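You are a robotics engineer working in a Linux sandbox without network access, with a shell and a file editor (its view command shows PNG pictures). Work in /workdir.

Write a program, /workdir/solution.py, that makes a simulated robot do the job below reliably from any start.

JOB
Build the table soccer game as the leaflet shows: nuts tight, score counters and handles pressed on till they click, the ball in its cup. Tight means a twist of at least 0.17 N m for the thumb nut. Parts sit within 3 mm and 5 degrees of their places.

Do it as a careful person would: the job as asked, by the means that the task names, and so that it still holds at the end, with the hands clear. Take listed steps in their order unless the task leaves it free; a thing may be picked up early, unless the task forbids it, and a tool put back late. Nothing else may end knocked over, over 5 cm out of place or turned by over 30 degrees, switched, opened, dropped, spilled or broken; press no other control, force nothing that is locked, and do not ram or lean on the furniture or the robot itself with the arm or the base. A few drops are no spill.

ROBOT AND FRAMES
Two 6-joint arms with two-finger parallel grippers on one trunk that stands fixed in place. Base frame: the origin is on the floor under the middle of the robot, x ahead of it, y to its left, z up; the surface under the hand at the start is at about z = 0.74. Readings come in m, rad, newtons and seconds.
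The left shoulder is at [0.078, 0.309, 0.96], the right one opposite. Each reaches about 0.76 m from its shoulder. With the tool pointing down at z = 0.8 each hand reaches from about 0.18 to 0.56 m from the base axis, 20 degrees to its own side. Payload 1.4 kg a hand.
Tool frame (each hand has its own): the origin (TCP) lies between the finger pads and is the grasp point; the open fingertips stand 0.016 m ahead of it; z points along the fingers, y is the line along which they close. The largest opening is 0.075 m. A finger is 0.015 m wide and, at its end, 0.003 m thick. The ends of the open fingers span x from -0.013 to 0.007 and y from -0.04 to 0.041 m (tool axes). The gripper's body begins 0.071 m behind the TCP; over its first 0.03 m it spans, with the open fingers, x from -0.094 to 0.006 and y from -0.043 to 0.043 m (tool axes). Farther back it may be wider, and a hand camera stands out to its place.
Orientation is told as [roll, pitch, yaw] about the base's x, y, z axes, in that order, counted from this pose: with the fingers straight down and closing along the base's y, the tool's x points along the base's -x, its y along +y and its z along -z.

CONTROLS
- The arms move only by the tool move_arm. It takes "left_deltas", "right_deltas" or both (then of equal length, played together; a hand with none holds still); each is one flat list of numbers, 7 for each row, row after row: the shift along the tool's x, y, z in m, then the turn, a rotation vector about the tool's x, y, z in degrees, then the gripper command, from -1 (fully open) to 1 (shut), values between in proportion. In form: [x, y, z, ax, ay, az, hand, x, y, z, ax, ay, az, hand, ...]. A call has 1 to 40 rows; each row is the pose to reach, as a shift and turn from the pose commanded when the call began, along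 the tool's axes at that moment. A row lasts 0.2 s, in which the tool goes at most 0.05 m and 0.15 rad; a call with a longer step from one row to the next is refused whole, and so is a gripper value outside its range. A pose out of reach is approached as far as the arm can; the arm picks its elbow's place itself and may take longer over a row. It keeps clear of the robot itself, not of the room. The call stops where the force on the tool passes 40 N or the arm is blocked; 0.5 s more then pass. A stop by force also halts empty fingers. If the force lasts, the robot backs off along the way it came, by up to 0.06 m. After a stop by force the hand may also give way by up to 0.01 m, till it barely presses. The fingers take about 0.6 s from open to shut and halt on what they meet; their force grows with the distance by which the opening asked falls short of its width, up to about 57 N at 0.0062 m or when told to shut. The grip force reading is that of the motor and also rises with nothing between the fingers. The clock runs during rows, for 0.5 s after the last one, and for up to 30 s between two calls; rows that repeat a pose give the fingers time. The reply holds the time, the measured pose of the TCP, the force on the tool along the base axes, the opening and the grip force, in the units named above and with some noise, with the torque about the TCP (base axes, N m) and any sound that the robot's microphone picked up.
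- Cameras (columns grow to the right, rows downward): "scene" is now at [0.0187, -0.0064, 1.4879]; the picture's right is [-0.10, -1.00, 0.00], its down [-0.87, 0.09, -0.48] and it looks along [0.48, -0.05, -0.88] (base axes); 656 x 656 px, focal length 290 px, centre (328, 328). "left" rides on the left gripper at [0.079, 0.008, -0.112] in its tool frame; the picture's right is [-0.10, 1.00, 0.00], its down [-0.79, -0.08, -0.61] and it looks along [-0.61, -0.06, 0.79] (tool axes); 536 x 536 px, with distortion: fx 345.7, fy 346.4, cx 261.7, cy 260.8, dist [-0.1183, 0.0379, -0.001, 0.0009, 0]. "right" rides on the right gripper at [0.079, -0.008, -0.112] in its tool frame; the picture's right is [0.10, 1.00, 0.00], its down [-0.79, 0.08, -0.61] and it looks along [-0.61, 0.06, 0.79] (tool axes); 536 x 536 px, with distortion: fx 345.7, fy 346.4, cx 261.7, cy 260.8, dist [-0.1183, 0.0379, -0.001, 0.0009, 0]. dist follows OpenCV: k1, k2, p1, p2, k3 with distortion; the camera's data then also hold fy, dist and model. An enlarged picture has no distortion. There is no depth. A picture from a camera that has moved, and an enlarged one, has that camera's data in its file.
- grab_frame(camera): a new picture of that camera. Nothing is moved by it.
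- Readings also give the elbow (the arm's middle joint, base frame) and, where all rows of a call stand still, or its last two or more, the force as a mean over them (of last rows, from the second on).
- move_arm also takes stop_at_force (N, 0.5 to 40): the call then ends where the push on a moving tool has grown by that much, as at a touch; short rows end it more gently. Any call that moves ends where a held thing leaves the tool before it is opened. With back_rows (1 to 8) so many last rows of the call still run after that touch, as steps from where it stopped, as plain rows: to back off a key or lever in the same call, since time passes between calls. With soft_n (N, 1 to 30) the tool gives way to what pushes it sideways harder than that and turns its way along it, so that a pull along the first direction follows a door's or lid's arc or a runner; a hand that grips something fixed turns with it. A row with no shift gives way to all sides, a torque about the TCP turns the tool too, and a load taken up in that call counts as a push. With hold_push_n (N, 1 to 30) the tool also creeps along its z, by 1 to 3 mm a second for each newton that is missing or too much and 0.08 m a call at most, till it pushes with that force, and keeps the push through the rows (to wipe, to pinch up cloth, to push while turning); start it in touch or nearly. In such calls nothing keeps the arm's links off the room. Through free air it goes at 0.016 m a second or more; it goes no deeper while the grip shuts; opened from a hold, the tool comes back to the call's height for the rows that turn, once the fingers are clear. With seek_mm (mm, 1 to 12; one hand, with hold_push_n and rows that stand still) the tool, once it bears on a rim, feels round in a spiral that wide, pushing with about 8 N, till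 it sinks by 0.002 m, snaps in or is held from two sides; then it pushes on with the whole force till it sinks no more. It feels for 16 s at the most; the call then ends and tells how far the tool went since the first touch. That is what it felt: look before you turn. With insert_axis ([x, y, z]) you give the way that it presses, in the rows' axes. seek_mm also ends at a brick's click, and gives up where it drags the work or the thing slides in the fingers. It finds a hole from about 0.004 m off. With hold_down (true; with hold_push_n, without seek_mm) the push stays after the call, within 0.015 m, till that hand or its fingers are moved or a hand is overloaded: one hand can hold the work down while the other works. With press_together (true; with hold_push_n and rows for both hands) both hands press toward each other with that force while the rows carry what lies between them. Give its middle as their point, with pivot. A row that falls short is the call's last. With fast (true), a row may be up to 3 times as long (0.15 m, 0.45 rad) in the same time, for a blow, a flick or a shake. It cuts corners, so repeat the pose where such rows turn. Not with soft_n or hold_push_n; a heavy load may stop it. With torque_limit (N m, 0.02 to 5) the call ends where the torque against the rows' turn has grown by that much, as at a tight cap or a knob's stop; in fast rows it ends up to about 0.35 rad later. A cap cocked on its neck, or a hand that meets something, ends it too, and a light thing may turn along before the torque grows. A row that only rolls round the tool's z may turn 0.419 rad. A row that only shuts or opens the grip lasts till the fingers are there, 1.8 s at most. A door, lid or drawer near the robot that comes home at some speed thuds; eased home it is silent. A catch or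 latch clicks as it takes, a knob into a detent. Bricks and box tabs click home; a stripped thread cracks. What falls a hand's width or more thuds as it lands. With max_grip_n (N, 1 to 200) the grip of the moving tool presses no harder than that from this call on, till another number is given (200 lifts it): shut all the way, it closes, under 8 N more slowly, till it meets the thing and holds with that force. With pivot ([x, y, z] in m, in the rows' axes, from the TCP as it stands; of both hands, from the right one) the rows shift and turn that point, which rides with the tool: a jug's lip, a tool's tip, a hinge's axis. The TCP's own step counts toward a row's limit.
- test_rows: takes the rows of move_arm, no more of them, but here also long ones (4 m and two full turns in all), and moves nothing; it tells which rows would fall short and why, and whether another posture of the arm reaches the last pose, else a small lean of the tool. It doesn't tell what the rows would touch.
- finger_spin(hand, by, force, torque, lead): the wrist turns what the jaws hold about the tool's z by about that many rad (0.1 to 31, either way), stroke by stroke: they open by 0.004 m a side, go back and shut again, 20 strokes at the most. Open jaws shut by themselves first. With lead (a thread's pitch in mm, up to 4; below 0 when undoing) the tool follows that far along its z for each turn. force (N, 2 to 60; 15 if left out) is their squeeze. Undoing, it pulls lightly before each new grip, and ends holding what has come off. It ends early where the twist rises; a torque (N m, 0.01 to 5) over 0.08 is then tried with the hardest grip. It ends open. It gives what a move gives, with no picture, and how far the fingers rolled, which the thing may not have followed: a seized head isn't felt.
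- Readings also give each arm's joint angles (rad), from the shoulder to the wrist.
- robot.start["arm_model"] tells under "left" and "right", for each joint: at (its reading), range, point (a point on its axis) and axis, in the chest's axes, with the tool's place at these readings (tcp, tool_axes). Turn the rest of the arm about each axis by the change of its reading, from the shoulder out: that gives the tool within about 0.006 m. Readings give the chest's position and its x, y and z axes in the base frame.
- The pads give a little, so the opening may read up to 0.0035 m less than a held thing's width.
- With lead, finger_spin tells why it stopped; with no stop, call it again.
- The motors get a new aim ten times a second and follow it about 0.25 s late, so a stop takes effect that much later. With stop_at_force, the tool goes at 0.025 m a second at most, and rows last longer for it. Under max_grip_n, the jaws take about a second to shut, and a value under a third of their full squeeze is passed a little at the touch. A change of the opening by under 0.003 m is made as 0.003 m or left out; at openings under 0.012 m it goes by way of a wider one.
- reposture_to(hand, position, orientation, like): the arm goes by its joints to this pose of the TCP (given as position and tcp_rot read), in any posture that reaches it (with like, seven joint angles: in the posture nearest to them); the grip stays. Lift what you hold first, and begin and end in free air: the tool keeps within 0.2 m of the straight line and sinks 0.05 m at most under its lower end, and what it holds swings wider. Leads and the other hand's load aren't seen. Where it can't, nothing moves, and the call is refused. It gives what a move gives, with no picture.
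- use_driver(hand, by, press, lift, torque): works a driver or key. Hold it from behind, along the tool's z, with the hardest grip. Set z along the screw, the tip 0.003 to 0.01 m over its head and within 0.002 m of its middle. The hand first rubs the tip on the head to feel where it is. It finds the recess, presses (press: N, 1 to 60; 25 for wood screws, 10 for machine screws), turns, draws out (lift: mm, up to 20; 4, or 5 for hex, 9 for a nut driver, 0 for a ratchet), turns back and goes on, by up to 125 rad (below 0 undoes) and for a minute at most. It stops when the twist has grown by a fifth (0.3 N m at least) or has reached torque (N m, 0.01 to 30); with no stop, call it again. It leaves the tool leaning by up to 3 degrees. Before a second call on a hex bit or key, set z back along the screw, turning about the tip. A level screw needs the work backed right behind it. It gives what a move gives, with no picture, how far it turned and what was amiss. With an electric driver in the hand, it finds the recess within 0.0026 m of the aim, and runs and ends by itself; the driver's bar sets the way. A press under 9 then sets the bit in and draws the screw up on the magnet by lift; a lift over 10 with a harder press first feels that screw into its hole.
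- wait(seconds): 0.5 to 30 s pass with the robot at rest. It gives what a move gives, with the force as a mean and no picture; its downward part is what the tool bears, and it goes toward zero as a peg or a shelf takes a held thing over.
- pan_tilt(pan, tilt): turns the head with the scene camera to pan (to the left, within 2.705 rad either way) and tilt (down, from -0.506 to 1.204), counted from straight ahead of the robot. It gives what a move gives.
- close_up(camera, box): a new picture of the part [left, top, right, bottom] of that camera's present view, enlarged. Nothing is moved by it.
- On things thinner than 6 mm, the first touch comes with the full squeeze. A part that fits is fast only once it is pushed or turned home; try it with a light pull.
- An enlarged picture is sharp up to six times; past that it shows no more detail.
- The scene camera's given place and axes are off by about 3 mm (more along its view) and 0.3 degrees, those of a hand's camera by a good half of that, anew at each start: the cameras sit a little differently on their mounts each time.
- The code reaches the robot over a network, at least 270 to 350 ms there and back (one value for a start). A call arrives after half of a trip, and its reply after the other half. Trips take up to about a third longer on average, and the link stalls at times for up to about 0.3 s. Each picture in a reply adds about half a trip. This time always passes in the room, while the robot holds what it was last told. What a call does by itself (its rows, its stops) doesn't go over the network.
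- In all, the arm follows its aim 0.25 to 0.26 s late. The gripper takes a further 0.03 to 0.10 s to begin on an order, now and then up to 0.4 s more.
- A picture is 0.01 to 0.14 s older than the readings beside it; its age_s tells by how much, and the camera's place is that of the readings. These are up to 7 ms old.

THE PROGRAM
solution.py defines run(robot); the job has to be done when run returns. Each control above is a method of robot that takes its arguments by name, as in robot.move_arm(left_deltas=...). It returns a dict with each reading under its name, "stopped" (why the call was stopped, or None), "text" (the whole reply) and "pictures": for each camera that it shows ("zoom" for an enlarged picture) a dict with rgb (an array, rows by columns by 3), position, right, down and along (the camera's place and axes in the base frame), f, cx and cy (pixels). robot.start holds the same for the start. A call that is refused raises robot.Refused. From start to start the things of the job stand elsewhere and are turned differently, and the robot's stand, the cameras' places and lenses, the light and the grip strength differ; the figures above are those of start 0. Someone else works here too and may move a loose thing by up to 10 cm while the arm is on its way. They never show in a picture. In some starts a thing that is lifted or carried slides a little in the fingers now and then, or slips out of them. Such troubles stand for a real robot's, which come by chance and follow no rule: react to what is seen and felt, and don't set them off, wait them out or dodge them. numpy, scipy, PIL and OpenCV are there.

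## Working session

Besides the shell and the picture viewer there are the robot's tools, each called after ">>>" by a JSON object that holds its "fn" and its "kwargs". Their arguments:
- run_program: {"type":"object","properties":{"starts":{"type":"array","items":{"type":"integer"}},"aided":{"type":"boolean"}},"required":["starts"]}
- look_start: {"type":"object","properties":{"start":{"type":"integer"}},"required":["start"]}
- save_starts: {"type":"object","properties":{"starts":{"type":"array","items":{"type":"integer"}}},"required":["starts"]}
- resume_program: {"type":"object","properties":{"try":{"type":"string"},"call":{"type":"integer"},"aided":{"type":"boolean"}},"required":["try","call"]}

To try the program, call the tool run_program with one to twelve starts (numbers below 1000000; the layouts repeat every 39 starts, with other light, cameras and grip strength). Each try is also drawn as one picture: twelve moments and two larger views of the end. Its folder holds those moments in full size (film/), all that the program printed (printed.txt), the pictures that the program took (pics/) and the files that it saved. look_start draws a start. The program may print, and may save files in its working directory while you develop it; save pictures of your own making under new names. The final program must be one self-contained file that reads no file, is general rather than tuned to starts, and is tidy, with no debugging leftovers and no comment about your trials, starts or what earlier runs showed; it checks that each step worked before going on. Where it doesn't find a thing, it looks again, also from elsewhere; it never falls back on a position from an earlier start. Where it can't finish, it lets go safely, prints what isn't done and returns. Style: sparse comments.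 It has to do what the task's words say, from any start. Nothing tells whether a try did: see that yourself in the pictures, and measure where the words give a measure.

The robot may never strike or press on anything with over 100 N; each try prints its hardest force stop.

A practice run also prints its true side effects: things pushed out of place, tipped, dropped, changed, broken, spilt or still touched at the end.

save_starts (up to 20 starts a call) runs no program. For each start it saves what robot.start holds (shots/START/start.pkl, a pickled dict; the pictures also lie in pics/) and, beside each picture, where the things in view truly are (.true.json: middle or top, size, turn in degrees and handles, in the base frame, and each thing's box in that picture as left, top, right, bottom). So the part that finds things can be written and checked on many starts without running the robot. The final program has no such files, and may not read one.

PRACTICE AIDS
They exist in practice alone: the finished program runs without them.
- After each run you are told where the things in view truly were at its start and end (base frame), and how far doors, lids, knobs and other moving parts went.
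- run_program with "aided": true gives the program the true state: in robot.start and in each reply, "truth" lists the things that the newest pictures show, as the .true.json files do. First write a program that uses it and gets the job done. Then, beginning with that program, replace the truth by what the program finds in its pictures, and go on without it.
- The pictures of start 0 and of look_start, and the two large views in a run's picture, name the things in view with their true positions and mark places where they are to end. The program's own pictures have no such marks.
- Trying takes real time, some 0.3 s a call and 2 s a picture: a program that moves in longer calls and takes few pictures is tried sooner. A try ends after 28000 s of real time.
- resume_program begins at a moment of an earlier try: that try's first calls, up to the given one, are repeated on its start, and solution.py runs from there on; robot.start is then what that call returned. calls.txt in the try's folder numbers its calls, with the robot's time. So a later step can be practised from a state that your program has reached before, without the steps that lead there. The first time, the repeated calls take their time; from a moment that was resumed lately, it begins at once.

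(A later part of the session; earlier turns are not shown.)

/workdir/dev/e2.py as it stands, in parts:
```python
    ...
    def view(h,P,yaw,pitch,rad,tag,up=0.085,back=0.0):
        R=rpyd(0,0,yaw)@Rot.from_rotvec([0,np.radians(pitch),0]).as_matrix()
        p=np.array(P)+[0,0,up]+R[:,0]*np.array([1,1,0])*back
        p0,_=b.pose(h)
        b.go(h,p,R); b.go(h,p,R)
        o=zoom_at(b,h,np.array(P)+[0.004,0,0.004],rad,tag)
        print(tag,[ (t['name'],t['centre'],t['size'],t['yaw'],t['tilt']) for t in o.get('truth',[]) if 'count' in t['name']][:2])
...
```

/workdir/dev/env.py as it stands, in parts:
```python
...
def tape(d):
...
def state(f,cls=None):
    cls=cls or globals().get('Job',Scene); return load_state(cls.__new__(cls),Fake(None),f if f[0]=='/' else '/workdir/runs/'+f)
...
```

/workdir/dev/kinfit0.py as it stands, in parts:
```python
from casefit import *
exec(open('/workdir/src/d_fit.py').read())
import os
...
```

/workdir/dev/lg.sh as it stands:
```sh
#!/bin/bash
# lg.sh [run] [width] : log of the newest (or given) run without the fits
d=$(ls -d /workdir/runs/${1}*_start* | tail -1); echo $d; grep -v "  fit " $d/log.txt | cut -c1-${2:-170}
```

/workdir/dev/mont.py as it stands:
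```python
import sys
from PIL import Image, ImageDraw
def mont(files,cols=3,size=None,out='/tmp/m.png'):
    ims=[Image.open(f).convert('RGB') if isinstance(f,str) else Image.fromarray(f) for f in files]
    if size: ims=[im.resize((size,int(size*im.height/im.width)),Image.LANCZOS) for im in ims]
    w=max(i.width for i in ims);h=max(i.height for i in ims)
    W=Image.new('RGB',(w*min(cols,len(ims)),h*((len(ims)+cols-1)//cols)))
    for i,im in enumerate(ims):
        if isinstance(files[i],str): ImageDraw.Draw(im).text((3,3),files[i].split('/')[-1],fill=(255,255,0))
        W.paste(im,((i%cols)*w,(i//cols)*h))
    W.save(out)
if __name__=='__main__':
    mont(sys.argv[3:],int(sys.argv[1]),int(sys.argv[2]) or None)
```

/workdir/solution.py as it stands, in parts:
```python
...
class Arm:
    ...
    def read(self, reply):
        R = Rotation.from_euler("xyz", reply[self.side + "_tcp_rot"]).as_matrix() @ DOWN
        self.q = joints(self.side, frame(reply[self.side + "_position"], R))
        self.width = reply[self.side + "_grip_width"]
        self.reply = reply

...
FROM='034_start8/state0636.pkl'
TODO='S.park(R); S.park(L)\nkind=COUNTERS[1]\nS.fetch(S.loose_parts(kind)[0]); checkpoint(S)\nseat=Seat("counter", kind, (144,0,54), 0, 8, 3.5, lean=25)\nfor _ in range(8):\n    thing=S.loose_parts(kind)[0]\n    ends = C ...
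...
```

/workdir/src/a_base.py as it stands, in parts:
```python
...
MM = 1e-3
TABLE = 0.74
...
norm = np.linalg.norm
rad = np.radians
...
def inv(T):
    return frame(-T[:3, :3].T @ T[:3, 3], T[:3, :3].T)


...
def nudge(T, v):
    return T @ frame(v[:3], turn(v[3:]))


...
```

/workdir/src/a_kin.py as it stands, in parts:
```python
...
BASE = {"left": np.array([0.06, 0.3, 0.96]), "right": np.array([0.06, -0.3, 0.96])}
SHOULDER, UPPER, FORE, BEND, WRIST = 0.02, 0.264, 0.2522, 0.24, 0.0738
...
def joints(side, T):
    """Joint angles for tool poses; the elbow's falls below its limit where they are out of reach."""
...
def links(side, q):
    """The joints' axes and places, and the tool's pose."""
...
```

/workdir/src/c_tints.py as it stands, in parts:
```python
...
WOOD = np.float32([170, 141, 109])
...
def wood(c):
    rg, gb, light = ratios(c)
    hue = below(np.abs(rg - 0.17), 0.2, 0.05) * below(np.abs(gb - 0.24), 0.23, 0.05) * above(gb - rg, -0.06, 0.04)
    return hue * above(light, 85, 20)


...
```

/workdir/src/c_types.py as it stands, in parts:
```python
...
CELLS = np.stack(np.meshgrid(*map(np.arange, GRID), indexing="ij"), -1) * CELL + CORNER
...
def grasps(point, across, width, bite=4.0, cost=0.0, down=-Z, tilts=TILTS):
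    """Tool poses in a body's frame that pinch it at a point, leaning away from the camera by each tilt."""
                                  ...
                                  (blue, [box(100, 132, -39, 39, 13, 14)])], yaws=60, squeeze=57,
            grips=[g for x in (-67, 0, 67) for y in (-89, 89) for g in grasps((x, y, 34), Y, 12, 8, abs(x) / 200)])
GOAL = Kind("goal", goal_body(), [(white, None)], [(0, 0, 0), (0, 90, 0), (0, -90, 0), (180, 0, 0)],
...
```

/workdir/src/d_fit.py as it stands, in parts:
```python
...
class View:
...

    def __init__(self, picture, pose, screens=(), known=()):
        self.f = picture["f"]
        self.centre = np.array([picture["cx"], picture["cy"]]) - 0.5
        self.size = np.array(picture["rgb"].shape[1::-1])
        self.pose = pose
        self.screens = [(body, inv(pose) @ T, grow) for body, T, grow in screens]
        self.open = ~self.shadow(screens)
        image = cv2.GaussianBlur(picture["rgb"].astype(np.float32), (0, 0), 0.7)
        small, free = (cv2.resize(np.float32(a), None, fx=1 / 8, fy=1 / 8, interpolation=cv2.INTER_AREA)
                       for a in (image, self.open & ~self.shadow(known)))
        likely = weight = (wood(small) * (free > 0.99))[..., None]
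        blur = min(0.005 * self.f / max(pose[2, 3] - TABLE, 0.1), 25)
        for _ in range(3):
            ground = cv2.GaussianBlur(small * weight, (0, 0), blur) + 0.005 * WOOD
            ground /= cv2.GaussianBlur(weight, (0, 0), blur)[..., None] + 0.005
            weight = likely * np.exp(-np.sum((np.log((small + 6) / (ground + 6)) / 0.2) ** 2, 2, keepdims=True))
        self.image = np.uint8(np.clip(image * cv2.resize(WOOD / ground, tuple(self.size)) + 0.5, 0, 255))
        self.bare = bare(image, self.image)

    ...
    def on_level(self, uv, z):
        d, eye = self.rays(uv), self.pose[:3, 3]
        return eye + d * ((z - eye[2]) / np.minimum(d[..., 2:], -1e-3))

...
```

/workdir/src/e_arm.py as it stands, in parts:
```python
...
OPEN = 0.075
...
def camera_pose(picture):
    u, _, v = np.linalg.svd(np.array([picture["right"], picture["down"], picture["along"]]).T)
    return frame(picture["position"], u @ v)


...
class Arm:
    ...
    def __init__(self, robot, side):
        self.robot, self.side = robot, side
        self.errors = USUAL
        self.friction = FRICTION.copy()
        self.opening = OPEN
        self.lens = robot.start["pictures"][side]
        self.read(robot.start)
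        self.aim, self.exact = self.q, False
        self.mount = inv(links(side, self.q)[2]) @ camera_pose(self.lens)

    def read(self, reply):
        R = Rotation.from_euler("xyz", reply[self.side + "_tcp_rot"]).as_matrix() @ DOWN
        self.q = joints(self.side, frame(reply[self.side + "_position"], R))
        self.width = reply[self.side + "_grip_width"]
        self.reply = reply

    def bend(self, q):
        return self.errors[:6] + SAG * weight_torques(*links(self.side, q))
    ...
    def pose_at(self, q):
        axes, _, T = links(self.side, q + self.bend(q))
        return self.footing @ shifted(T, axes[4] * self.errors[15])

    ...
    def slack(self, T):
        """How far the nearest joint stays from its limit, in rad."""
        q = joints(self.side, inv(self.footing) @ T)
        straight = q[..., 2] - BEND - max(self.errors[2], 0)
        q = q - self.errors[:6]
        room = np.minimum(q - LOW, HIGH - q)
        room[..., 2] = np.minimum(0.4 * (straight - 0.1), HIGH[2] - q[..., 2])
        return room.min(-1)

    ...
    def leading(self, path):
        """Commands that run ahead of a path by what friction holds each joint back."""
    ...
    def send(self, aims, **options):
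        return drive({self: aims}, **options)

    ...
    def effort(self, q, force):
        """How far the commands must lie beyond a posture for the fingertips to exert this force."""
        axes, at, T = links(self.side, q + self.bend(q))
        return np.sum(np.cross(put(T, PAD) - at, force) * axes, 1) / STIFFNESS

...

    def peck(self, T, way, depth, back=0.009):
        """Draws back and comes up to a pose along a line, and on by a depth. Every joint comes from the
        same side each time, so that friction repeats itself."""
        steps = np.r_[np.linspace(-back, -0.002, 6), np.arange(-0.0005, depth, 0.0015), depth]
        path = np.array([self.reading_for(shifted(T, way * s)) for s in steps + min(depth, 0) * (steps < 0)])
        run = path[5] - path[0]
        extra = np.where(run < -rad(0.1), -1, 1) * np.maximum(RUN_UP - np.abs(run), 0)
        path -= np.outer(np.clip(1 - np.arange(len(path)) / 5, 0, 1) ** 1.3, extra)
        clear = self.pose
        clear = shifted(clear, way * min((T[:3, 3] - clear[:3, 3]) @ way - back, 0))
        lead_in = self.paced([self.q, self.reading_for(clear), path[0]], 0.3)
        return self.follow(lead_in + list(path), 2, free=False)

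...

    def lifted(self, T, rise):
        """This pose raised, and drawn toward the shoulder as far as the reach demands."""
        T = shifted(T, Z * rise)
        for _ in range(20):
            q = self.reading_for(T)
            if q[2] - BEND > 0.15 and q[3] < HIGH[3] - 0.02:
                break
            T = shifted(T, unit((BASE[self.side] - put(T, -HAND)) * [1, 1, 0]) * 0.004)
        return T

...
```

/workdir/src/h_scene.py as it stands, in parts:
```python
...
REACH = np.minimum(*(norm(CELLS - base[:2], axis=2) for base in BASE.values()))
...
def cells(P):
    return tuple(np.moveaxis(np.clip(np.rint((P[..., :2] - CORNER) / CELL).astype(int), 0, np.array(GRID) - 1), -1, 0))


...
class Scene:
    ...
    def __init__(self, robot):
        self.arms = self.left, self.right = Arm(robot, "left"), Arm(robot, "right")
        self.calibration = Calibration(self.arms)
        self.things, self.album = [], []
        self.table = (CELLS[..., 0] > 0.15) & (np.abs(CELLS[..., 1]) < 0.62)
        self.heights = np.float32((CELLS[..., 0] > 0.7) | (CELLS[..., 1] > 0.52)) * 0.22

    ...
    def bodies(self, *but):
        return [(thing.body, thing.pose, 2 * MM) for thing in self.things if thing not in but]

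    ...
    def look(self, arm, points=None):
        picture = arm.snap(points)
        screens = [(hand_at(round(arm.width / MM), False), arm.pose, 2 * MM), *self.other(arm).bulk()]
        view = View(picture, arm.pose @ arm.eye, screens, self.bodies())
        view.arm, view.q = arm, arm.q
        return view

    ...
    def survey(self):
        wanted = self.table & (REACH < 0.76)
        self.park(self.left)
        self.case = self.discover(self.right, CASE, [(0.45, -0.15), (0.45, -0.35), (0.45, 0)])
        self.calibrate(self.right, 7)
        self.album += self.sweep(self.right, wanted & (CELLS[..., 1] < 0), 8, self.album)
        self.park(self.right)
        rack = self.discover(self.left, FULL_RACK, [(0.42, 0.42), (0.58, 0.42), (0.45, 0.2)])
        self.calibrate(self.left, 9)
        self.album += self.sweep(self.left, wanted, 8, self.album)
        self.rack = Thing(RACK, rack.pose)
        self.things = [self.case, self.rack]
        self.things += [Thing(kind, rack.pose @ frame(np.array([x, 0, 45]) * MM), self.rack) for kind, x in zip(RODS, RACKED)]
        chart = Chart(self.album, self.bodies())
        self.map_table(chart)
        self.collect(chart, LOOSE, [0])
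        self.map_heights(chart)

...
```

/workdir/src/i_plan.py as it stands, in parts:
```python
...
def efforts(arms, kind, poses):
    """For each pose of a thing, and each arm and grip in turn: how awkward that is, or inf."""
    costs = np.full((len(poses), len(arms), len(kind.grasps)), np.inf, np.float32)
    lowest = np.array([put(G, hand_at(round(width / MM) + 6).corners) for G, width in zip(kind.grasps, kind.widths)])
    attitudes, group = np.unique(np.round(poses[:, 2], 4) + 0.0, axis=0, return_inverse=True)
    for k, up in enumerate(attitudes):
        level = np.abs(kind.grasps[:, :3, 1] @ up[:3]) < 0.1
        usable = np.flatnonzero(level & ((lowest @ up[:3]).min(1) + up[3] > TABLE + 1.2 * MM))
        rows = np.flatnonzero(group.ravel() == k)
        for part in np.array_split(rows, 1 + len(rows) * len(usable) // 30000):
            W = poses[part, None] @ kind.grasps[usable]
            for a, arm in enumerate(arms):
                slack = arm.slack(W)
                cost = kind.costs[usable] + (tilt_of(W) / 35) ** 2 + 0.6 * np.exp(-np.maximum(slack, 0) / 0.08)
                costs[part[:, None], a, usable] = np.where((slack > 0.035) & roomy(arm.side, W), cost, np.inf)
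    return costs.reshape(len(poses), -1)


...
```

```bash
cd /workdir && for r in 027 028 029 030 034; do echo "=== $r"; python3 - <<E
import re
s=open('runs/${r}_start8/solution.py').read()
m=re.search(r'^TODO=(.*)$',s,re.M); print(re.search(r'^FROM=(.*)$',s,re.M).group(1)); print(eval(m.group(1)))
E
done; sh dev/lg.sh 028 150 | tail -30; sh dev/lg.sh 029 150 | tail -20
```

```text
=== 027
'024_start8/state0420.pkl'
thing=[t for t in S.things if t.base is R][0]
local=frame(np.array([132,-89,76])*MM)
c=put(S.case.pose,local[:3,3])
def spin(T,a,about): return frame(about)@frame(R=turn(Z*a))@frame(-about)@T
def stroke(T,a,push,parts=3):
    for k in range(parts):
        path=R.paced([R.reading_for(spin(T,t,c)) for t in np.linspace(a*k/parts,a*(k+1)/parts,9)],1.0)
        aims=[x+R.effort(q,-Z*push) for x,q in zip(R.leading(path),path)]
        ok=R.send(aims+aims[-1:])
        log('   lag',np.degrees(R.aim-R.q),'z',(R.pose[2,3]-c[2])*1000,'xy',(R.pose[:2,3]-spin(T,a*(k+1)/parts,c)[:2,3])*1000,'Tz',R.reply['right_ft_torque'][2],'J6',np.degrees(R.q[5]).round())
def height():
    views=S.sight(R,thing); f=S.measure(thing,views[::-1],loose([1,1,3],[1,1,0])); thing.move(f.pose,S.case); log('nut',mmd(gap(S.case.pose@local,f.pose)))
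    return f.pose[2,3]
stroke(R.pose,-1.3,3)
thing.move(thing.pose,S.case); R.relax(); R.grip(.042); z=height()
G=[g for g in grasps((0,0,0),Y,24.6,3.5,tilts=(15,))][0][0]
for n in range(7):
    c=put(S.case.pose,local[:3,3])
    Ts=np.array([flat(c[0],c[1],a,z)@G for a in rad(np.arange(0,360,5))])
    q6=joints('right',Ts)[:,5]-R.errors[5]
    T=Ts[np.argmin(np.abs(q6-1.7))]
    if n==0: R.follow(R.line(R.pose,shifted(R.pose,Z*.02))+R.paced([R.reading_for(shifted(R.pose,Z*.02)),R.reading_for(shifted(T,Z*.02))])+R.line(shifted(T,Z*.02),T,.3))
    else: R.follow(R.paced([R.reading_for(spin(T,t,c)) for t in np.linspace(-3.4,0,20)]))
    log('start miss',mmd(gap(T,R.pose)))
    R.opening=0; R.send([(R.aim+R.q)/2],max_grip_n=10); R.grip(0); log('width',R.width,R.reply['right_grasp_force'])
    stroke(T,-3.4,1)
    R.relax(); R.grip(.042); z=height()
checkpoint(S)
=== 028
'024_start8/state0420.pkl'
thing=[t for t in S.things if t.base is R][0]
local=frame(np.array([132,-89,76])*MM)
c=put(S.case.pose,local[:3,3])
def spin(T,a,about): return frame(about)@frame(R=turn(Z*a))@frame(-about)@T
def stroke(T,a,push,parts=3):
    for k in range(parts):
        path=R.paced([R.reading_for(spin(T,t,c)) for t in np.linspace(a*k/parts,a*(k+1)/parts,9)],1.0)
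        aims=[x+R.effort(q,-Z*push) for x,q in zip(R.leading(path),path)]
        ok=R.send(aims+aims[-1:])
        log('   lag',np.degrees(R.aim-R.q),'z %.1f'%((R.pose[2,3]-c[2])*1000),'xy',(R.pose[:2,3]-spin(T,a*(k+1)/parts,c)[:2,3])*1000,'Tz',R.reply['right_ft_torque'][2],'J6',np.degrees(R.q[5]).round(),R.width)
def height():
    views=S.sight(R,thing); f=S.measure(thing,views[::-1],loose([1,1,3],[1,1,0])); thing.move(f.pose,S.case); log('nut',mmd(gap(S.case.pose@local,f.pose))[:3])
    return f.pose[2,3]
stroke(R.pose,-1.3,3,1)
thing.move(thing.pose,S.case); R.relax(); R.grip(.042); z=height()
G=[g for g in grasps((0,0,0),Y,24.6,2.5,tilts=(-7,))][0][0]
for n in range(9):
    c=put(S.case.pose,local[:3,3])
    Ts=np.array([flat(c[0],c[1],a,z)@G for a in rad(np.arange(0,360,5))])
    q6=joints('right',Ts)[:,5]-R.errors[5]
    T=Ts[np.argmin(np.abs(q6-1.8))]
    if n==0: R.follow(R.line(R.pose,shifted(R.pose,Z*.02))+R.paced([R.reading_for(shifted(R.pose,Z*.02)),R.reading_for(shifted(T,Z*.02))])+R.line(shifted(T,Z*.02),T,.3))
    else: R.follow(R.paced([R.q]+[R.reading_for(spin(T,t,c)) for t in np.linspace(-3.5,0,20)]))
    log('start miss',mmd(gap(T,R.pose)))
    R.opening=0; R.send([(R.aim+R.q)/2],max_grip_n=10); R.grip(0); log('width',R.width,R.reply['right_grasp_force'])
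    stroke(T,-3.6,1)
    R.relax(); R.grip(.042); z=height()
checkpoint(S)
=== 029
'028_start8/state0516.pkl'
thing=[t for t in S.things if t.kind is NUT and t.base is S.case][0]
local=frame(np.array([132,-89,76])*MM)
c=put(S.case.pose,local[:3,3])
def spin(T,a,about): return frame(about)@frame(R=turn(Z*a))@frame(-about)@T
def stroke(T,a,push,parts=3,pace=1.0,**o):
    for k in range(parts):
        path=R.paced([R.reading_for(spin(T,t,c)) for t in np.linspace(a*k/parts,a*(k+1)/parts,9)],pace)
        aims=[x+R.effort(q,-Z*push) for x,q in zip(R.leading(path),path)]
        ok=R.send(aims+aims[-1:],**o)
        log('   lag',np.degrees(R.aim-R.q),'z %.1f'%((R.pose[2,3]-c[2])*1000),'xy',(R.pose[:2,3]-spin(T,a*(k+1)/parts,c)[:2,3])*1000,'Tz',R.reply['right_ft_torque'][2],'J6',np.degrees(R.q[5]).round(1),R.width)
        if k and abs(R.aim[5]-R.q[5])>rad(7): break
def height():
    views=S.sight(R,thing); f=S.measure(thing,views[::-1],loose([1,1,3],[1,1,0])); thing.move(f.pose,S.case); log('nut',mmd(gap(S.case.pose@local,f.pose))[:3],'case',S.case.pose[:2,3]*1000,np.degrees(yaw_of(S.case.pose)))
    return f.pose[2,3]
z=c[2]+.001
G=[g for g in grasps((0,0,0),Y,24.6,2.5,tilts=(-7,))][0][0]
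for n in range(5):
    c=put(S.case.pose,local[:3,3])
    Ts=np.array([flat(c[0],c[1],a,z)@G for a in rad(np.arange(0,360,5))])
    q6=joints('right',Ts)[:,5]-R.errors[5]
    T=Ts[np.argmin(np.abs(q6-1.8))]
    R.follow(R.paced([R.q]+[R.reading_for(spin(T,t,c)) for t in np.linspace(-3.5,0,20)],2.4),fast=True)
    log('start miss',mmd(gap(T,R.pose)))
    R.opening=0; R.send([(R.aim+R.q)/2],max_grip_n=10 if n<4 else 57); R.grip(0); log('width',R.width,R.reply['right_grasp_force'])
    if n<4: stroke(T,-3.6,0,*((1,2.4) if n<1 else (3,1)),fast=n<1)
    else: checkpoint(S); stroke(T,-.7,0,20)
    R.relax(); R.grip(.042); height()
checkpoint(S)
=== 030
'029_start8/state0581.pkl'
seat=Seat("handle", HANDLE, (-34,-(135.5+31-15),50), 180, 15, 4, lean=10); seat.way=Y
thing=[t for t in S.loose_parts(HANDLE) if abs(t.pose[0,3]-.288)<.01][0]
R.glide(R.lifted(R.pose,.03))
S.face(thing)
for _ in range(5):
    ends = CASE.settled(S.case.pose) @ seat.local @ np.array(HANDLE.twins)
    room=S.room(thing)
    HANDLE.costs[HANDLE.widths>.05]=np.inf
    hop=route([R],room,thing,(ends,np.zeros(len(ends))),S.stopovers(thing)[1],seat.lean)
    if S.take(thing,hop):
        if hop.stop<0: break
        S.lay(thing,hop)
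way=S.case.pose[:3,:3]@seat.way
S.travel(R, shifted(S.case.pose @ seat.local @ inv(thing.local), -way*.052))
checkpoint(S)
S.enter(thing,seat,seat.local)
checkpoint(S)
aim=R.aim
for F in range(1,30,1):
    R.ramp(aim+R.effort(R.q,way*F)*.0+R.effort(R.q,way*1.0)*F,2); R.send([R.aim])
    g=gap(S.case.pose@seat.local,thing.pose)
    log('F',F,'eff %.1f'%(np.linalg.lstsq(np.array([R.effort(R.q,v) for v in np.eye(3)]).T*STIFFNESS[:,None],(R.aim-R.q)*STIFFNESS,rcond=None)[0]@way),mmd(g),R.reply['right_contact_force'],[l for l in R.reply['text'].split('\n') if 'sound' in l or 'click' in l])
    if g[1]<-.03: break
R.relax(); views=S.sight(R,thing); log('rel',mmd(gap(S.case.pose@seat.local,thing.pose)),S.case.pose[:2,3]*1000)
checkpoint(S)
=== 034
'030_start8/state0604.pkl'
seat=Seat("handle", HANDLE, (-34,-(135.5+31-15),50), 180, 15, 4, lean=10); seat.way=Y
thing=[t for t in S.things if t.base is R][0]
C=S.case.pose; way=C[:3,:3]@seat.way
R.glide(shifted(C@seat.local@inv(thing.local),way*.012),.15,free=False); log('slid',mmd(gap(C@seat.local,thing.pose)))
thing.move(thing.pose,S.case); S.let_go(R,.04)
S.rods[2].thing.move(shifted(S.rods[2].thing.pose,way*.012),S.case)
room=S.room()
P={R:poke(R,room,put(C,np.array([-34,-177,54])*MM),way),L:poke(L,room,put(C,np.array([-34,98,65])*MM),-way)}
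for A,w in((L,-way),(R,way)):
    A.opening=0; T=P[A][0]; log(P[A][1]); S.travel(A,shifted(T,-w*.02),alone=False); S.look(A); A.peck(T,w,-.003); log(mmd(gap(T,A.pose))); S.look(A)
checkpoint(S)
log(S.press({R:way,L:-way},30))
for A,w in((L,-way),(R,way)): A.glide(shifted(A.pose,-w*.02)); S.look(A)
checkpoint(S)
[469 941s] width 0.0247 6.1
[470 945s]    lag [-0.17  0.63 -0.16 -0.15 -0.41 -0.67] z 16.3 xy [0.83 0.18] Tz 0.03 J6 35.0 0.0242
[471 949s]    lag [-0.25 -0.94  0.71  0.35 -0.01 -0.66] z 16.8 xy [ 1.23 -0.96] Tz 0.04 J6 -30.0 0.0242
[472 952s]    lag [-0.15 -0.91  0.59  0.26 -0.04 -0.68] z 16.5 xy [-0.21 -1.87] Tz 0.02 J6 -98.0 0.0242
[476 955s] nut [-0.09  0.36  4.15]
[477 964s] start miss [ 0.77  0.52  0.26 -0.   -0.04  0.19]
[479 966s] width 0.0234 12.2
[480 970s]    lag [-0.13  0.71 -0.16 -0.41 -0.27 -1.13] z 16.6 xy [ 0.38 -0.97] Tz 0.05 J6 36.0 0.0234
[481 974s]    lag [-0.19 -0.83  0.58  0.22 -0.32 -0.83] z 16.9 xy [ 0.2  -0.82] Tz 0.06 J6 -30.0 0.0234
[482 977s]    lag [-0.14 -0.66  0.27  0.67 -0.24 -1.15] z 16.8 xy [-0.07 -1.18] Tz 0.03 J6 -98.0 0.0234
[486 980s] nut [-0.19  0.41  3.83]
[487 988s] start miss [ 0.82  0.33 -1.06  0.23 -0.08  0.18]
[489 991s] width 0.0239 13.4
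[490 994s]    lag [-0.2   1.   -0.45 -0.2  -0.2  -0.82] z 17.3 xy [ 0.13 -0.56] Tz 0.04 J6 36.0 0.0239
[491 998s]    lag [-0.21 -0.67  0.64  0.06 -0.14 -0.75] z 17.7 xy [ 0.24 -1.2 ] Tz 0.03 J6 -30.0 0.0239
[492 1002s]    lag [-0.12 -0.61  0.42  0.3  -0.34 -0.51] z 17.2 xy [-0.2  -1.32] Tz 0.0 J6 -98.0 0.0239
[496 1004s] nut [-0.13  0.43  3.36]
[497 1013s] start miss [ 1.1   1.95  0.01 -0.23  0.    0.15]
[499 1016s] width 0.0242 11.8
[500 1020s]    lag [-0.1   0.83 -0.29 -0.55 -0.28 -0.94] z 16.3 xy [-0.68 -1.3 ] Tz 0.03 J6 36.0 0.0242
[501 1023s]    lag [-0.21 -0.69  0.52 -0.14 -0.43 -0.5 ] z 16.7 xy [-0.96 -0.24] Tz 0.06 J6 -31.0 0.0242
[502 1027s]    lag [-0.22 -0.7   0.46  0.29 -0.37 -0.81] z 16.3 xy [-0.22 -0.31] Tz 0.04 J6 -98.0 0.0242
[506 1029s] nut [-0.15  0.39  2.78]
[507 1038s] start miss [ 1.4  -0.5   0.15  0.18  0.08  0.41]
[509 1041s] width 0.0239 11.8
[510 1045s]    lag [-0.11  0.98 -0.75  0.12 -0.15 -0.73] z 14.8 xy [-0.03 -1.28] Tz 0.01 J6 35.0 0.0237
[511 1048s]    lag [-0.18 -0.64  0.2   0.46 -0.29 -0.72] z 15.2 xy [-0.3 -0.9] Tz 0.03 J6 -30.0 0.0237
[512 1052s]    lag [-0.2  -0.91  0.65  0.4  -0.41 -0.95] z 15.0 xy [ 0.35 -0.28] Tz 0.02 J6 -98.0 0.0234
[516 1054s] nut [-0.16  0.4   2.21]
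[516 1054s] CHECKPOINT 516
[560 1144s]    lag [-0.08  0.43 -0.26 -0.57  0.19 -2.03] z 13.6 xy [ 0.67 -0.6 ] Tz 0.25 J6 99.1 0.0239
[561 1145s]    lag [ 0.19 -1.07 -0.45 -0.57 -0.31 -2.33] z 14.4 xy [0.15 0.61] Tz 0.34 J6 97.4 0.0239
[562 1147s]    lag [ 0.14  0.6  -0.5  -0.53  0.36 -2.58] z 13.9 xy [0.15 0.79] Tz 0.38 J6 95.6 0.0239
[563 1148s]    lag [-0.09  0.56 -0.61 -0.44  0.33 -2.64] z 13.7 xy [ 0.36 -0.96] Tz 0.38 J6 93.7 0.0239
[564 1149s]    lag [ 0.18  0.43 -0.28 -0.78  0.23 -2.81] z 13.5 xy [0.06 0.81] Tz 0.43 J6 91.8 0.0239
[565 1151s]    lag [-0.07 -1.07 -0.5  -0.6  -0.19 -3.08] z 14.3 xy [ 0.74 -1.55] Tz 0.44 J6 90.0 0.0239
[566 1152s]    lag [ 0.26  0.65 -0.62 -0.56  0.2  -3.62] z 13.7 xy [0.35 0.33] Tz 0.5 J6 88.6 0.0239
[567 1154s]    lag [ 0.21  0.61 -0.54 -0.66 -0.24 -3.69] z 13.8 xy [0.43 0.06] Tz 0.52 J6 86.6 0.0239
[568 1155s]    lag [ 0.19  0.7  -0.69 -0.57  0.27 -4.08] z 13.7 xy [0.33 0.51] Tz 0.55 J6 85.0 0.0239
[569 1156s]    lag [-0.05  0.69 -0.7  -0.56 -0.28 -4.08] z 13.8 xy [ 0.72 -1.69] Tz 0.6 J6 83.0 0.0239
[570 1158s]    lag [ 0.17  0.83 -0.98 -0.37 -0.25 -4.29] z 13.7 xy [0.21 0.15] Tz 0.66 J6 81.2 0.0239
[571 1159s]    lag [-0.09  0.47 -0.31 -0.96 -0.16 -4.23] z 13.8 xy [ 0.79 -1.68] Tz 0.63 J6 79.1 0.0239
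[572 1160s]    lag [ 0.15 -1.13 -0.36 -1.07  0.27 -4.7 ] z 14.4 xy [0.28 0.37] Tz 0.7 J6 77.6 0.0239
[573 1162s]    lag [-0.09 -1.08 -0.44 -0.88 -0.19 -4.69] z 14.5 xy [ 0.56 -2.06] Tz 0.71 J6 75.6 0.0239
[574 1163s]    lag [ 0.16  0.51 -0.45 -1.    0.44 -4.31] z 13.5 xy [-0.26 -0.49] Tz 0.61 J6 73.2 0.0239
[575 1165s]    lag [-0.11 -1.21 -0.3  -1.2   0.47 -4.81] z 14.2 xy [ 0.41 -2.3 ] Tz 0.68 J6 71.7 0.0239
[576 1166s]    lag [ 0.04 -0.96  0.26 -0.8   0.53 -4.69] z 14.1 xy [-0.32 -0.02] Tz 0.65 J6 69.6 0.0237
[577 1168s]    lag [-0.18  0.37 -0.1  -1.24  0.44 -3.94] z 13.8 xy [-0.06 -1.71] Tz 0.63 J6 66.8 0.0234
[581 1170s] nut [-0.03  0.13  0.66] case [ 361.96 -153.47] 9.557320874293522
[581 1170s] CHECKPOINT 581
```

```bash
cd /workdir/dev && cat > t.py <<'E'
from env import *
from plot import *
def moves(run,st):
    S=state(st); T=tape('/workdir/runs/'+run); aim={a.side:a.aim for a in S.arms}; out=[]
    for i,(n,k,r) in enumerate(T[1:],1):
        if isinstance(r,str): continue
        for A in S.arms:
            if n=='reposture_to' and k['hand']==A.side: aim[A.side]=A.q; A.read(r)
            if n=='move_arm':
                q0=A.q; A.read(r)
                if A.side+'_deltas' in k:
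                    d=np.reshape(k[A.side+'_deltas'],(-1,7)); T0=links(A.side,aim[A.side])[2]
                    aims=np.array([joints(A.side,nudge(T0,np.r_[x[:3],rad(x[3:6])])) for x in d]); aim[A.side]=aims[-1]
                    o=dict(n=i,side=A.side,aims=aims,q0=q0,q=A.q,A=A,r=r,next=T[i+1][0] if i+1<len(T) else None)
                    if o['next']=='close_up': o['q2']=joints(A.side, camera_pose(T[i+1][2]['pictures']['zoom']) @ inv(A.mount))
                    out.append(o)
                if r['stopped']: aim[A.side]=A.q
    return out
if __name__=='__main__':
  for run,st,n0 in(('038_start8','034_start8/state0636.pkl',636),('021_start8','020_start8/state0106.pkl',106)):
    for o in moves(run,st):
        a=o['aims']
        if 'q2' in o and 12<=len(a)<=22 and np.abs(a[-1]-a[-3]).max()<1e-6 and np.abs(a-a[-1]).max()<.15 and (n0>200 or o['n']<120):
            T=o['A'].pose_at(o['q2'])
            print(n0+o['n'],o['side'][0],'r %d'%(1000*norm(T[:2,3]-BASE[o['side']][:2])),'lag',np.degrees(a[-1]-o['q2']),'run',np.degrees(a[-1]-a[-8]),'dz %.1f'%(1000*(o['A'].pose_at(a[-1])-T)[2,3]))
E
OMP_NUM_THREADS=1 python3 t.py | cut -c1-140
```

```text
654 l r 510 lag [ 0.24 -5.05  7.27 -4.34  0.62  0.58] run [ 0.36 -1.32  4.09 -2.78  0.51  0.52] dz 12.8
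656 l r 512 lag [ 0.07  3.22 -7.07  3.6   0.41  0.66] run [ 0.36  0.95  0.32 -0.64  0.51  0.52] dz 2.2
658 l r 518 lag [ 0.06  0.04  0.66 -0.51  0.53  0.54] run [ 0.36  1.42 -0.64 -0.15  0.51  0.52] dz -3.1
660 l r 517 lag [ 0.09 -1.06  2.74 -1.64  0.7   0.68] run [ 0.36 -0.84  3.13 -2.28  0.51  0.52] dz -2.4
664 l r 516 lag [ 0.16 -1.45  2.43 -1.44  0.54  0.51] run [ 0.36 -0.55  2.44 -1.93  0.51  0.52] dz 2.3
678 l r 336 lag [ 0.08  0.14  0.38 -0.48  0.53  0.61] run [ 0.36  1.37  0.6  -1.63  0.51  0.52] dz -1.8
680 l r 339 lag [ 0.01  0.41  0.48 -0.7   0.7   0.55] run [ 0.36  1.36  0.6  -1.63  0.51  0.52] dz -3.6
682 l r 339 lag [ 0.01  0.1   0.72 -0.9   0.56  0.84] run [ 0.36  1.38  0.6  -1.64  0.51  0.52] dz -2.3
684 l r 339 lag [ 0.17  0.09  0.63 -0.59  0.46  0.53] run [ 0.36  1.36  0.6  -1.63  0.51  0.52] dz -2.3
699 r r 555 lag [ 0.27  0.73  0.52 -0.63  0.33  0.48] run [ 0.36  0.62  0.86 -1.13  0.51  0.5 ] dz -9.4
708 r r 477 lag [ 0.26 -0.86  0.13 -0.45  0.48  0.16] run [ 0.52 -1.08 -0.2  -0.43  0.75  0.74] dz 6.9
711 r r 475 lag [ 0.29  0.97  0.14 -0.19  0.26  0.24] run [ 0.    0.51  0.72 -1.23 -0.    0.  ] dz -8.0
714 r r 475 lag [ 0.29  0.85  0.19 -0.15  0.17  0.12] run [ 0.    0.51  0.71 -1.23 -0.   -0.  ] dz -7.3
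114 r r 342 lag [ 0.14  0.54  0.35 -0.36  0.36  0.56] run [ 0.36  0.88  0.67 -1.32  0.51  0.51] dz -4.4
122 r r 193 lag [ 0.12 -0.37 -0.54  0.31  0.27  0.21] run [ 0.52 -0.74 -0.28 -0.54  0.75  0.72] dz 2.9
125 r r 192 lag [-0.09  0.4   0.44 -0.5   0.33  0.43] run [ 0.    1.06  0.92 -1.98  0.    0.  ] dz -3.0
142 r r 468 lag [ 0.28  0.67  0.9  -0.59  0.26  0.53] run [ 0.36  0.64  0.81 -1.1   0.51  0.51] dz -9.1
159 r r 563 lag [ 0.05  0.78 -0.3  -0.06  0.57  0.56] run [ 0.36  0.59  1.06 -1.24  0.51  0.51] dz -5.7
161 r r 567 lag [ 0.19  0.5   0.85 -0.75  0.47  0.57] run [ 0.36  0.51  1.37 -1.39  0.51  0.51] dz -8.4
169 r r 484 lag [ 0.22  0.77 -1.34  0.39  0.57  0.48] run [ 0.52  0.76  0.   -0.4   0.75  0.74] dz -1.0
172 r r 487 lag [ 0.34  1.4   0.84 -1.46  0.57  0.29] run [-0.    0.06  1.43 -1.51  0.    0.  ] dz -15.6
175 r r 488 lag [ 0.18  0.63  0.44 -0.61  0.58  0.42] run [ 0.    0.05  1.44 -1.51  0.    0.  ] dz -7.4
188 l r 402 lag [ 0.36  0.72  0.37 -0.5   0.44  0.39] run [ 0.36  0.74  0.76 -1.14  0.51  0.51] dz -6.4
196 l r 475 lag [-0.   -0.78 -0.74  0.3   0.49  0.49] run [ 0.52 -1.01 -0.32 -0.18  0.75  0.75] dz 9.4
199 l r 476 lag [ 0.04  0.88  0.45 -0.78  0.47  0.48] run [ 0.    0.37  0.75 -1.15 -0.   -0.  ] dz -9.0
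211 l r 386 lag [ 0.32  0.76  0.43 -0.55  0.33  0.39] run [ 0.36  0.79  0.75 -1.23  0.51  0.51] dz -6.5
219 l r 507 lag [-0.04 -1.07 -0.6  -0.13  0.49  0.66] run [ 0.51 -0.91 -0.38 -0.17  0.75  0.75] dz 11.9
222 l r 511 lag [ 0.21  0.63  1.05 -1.1   0.29  0.47] run [ 0.    0.27  0.91 -1.21 -0.   -0.  ] dz -9.9
```

```bash
cd /workdir
df -h /workdir | tail -1; du -sh runs; python3 - <<'E'
def sub(p,*pairs):
    s=open(p).read()
    for a,b in zip(pairs[::2],pairs[1::2]):
        assert s.count(a)==1,(p,a,s.count(a)); s=s.replace(a,b)
    open(p,'w').write(s)
open('/workdir/dev/sub.py','w').write('''def sub(p,*pairs):
    p='/workdir/src/'+p; s=open(p).read()
    for a,b in zip(pairs[::2],pairs[1::2]):
        assert s.count(a)==1,(p,a,s.count(a)); s=s.replace(a,b)
    open(p,'w').write(s)
def between(p,a,b,new):
    p='/workdir/src/'+p; s=open(p).read(); assert s.count(a)==1,(a,s.count(a)); i=s.index(a); j=s.index(b,i+1) if b else len(s)
    open(p,'w').write(s[:i]+new+s[j:])
''')
sub('src/e_arm.py',
'0.4 * (straight - 0.1)','0.4 * (straight - 0.28)',
'''    def peck(self, T, way, depth, back=0.009):''','''    def peck(self, T, way, depth=0.0, back=0.009):''',
'''for s in steps + min(depth, 0) * (steps < 0)])''','''for s in steps])''',
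'''        self.opening = OPEN
        self.lens''','''        self.opening, self.shade, self.clicks = OPEN, WOOD, 0
        self.lens''',
'''        self.reply = reply
''','''        self.reply = reply
        self.clicks += any(sound in str(reply.get("heard")) for sound in ("snap", "click"))
''',
'''    def lifted(self''','''    def shut(self, force):
        """Closes the fingers, and waits till they stand still."""
        self.opening = 0
        self.send([(self.aim + self.q) / 2], max_grip_n=force)
        for _ in range(4):
            before = self.width
            self.send([self.aim])
            if before - self.width < MM:
                return

    def bear(self, path, force):
        """Commands that follow a path while the fingertips exert a force."""
        return [aim + self.effort(q, force) for aim, q in zip(self.leading(path), path)]

    def lifted(self''',
'if q[2] - BEND > 0.15 and','if q[2] - BEND > 0.3 and',
)
sub('src/d_fit.py',
'def __init__(self, picture, pose, screens=(), known=()):','def __init__(self, picture, pose, screens, known, table, shade):',
'''        likely = weight = (wood(small) * (free > 0.99))[..., None]
''','''        uv = np.dstack(np.meshgrid(*map(np.arange, free.shape[::-1]))) * 8 + 3.5
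        likely = weight = (wood(small) * (free > 0.99) * table[cells(self.on_level(uv, TABLE))])[..., None]
''',
'+ 0.005 * WOOD','+ 0.005 * shade',
'''        self.image = np.uint8(''','''        self.shade = np.float32((np.sum(small * weight, (0, 1)) + 2000 * shade) / (weight.sum() + 2000))
        self.image = np.uint8(''')
sub('src/h_scene.py',
'self.table = (CELLS[..., 0] > 0.15) & (np.abs(CELLS[..., 1]) < 0.62)','self.table = CELLS[..., 0] > 0.15',
'wanted = self.table & (REACH < 0.76)','wanted = self.table & (REACH < 0.76) & (np.abs(CELLS[..., 1]) < 0.62)',
'''screens, self.bodies())
        view.arm, view.q = arm, arm.q''','''screens, self.bodies(), self.table, arm.shade)
        view.arm, view.q, arm.shade = arm, arm.q, view.shade''')
sub('src/c_types.py','grasps((x, y, 34), Y, 12, 8,','grasps((x, y, 34), Y, 15, 8,')
sub('src/i_plan.py','0.6 * np.exp(-np.maximum(slack, 0) / 0.08)','1.2 * np.exp(-np.maximum(slack, 0) / 0.07)')
E
```

```text
/dev/vda        252G  3.3G   78G   4% /
1.7G	runs
```

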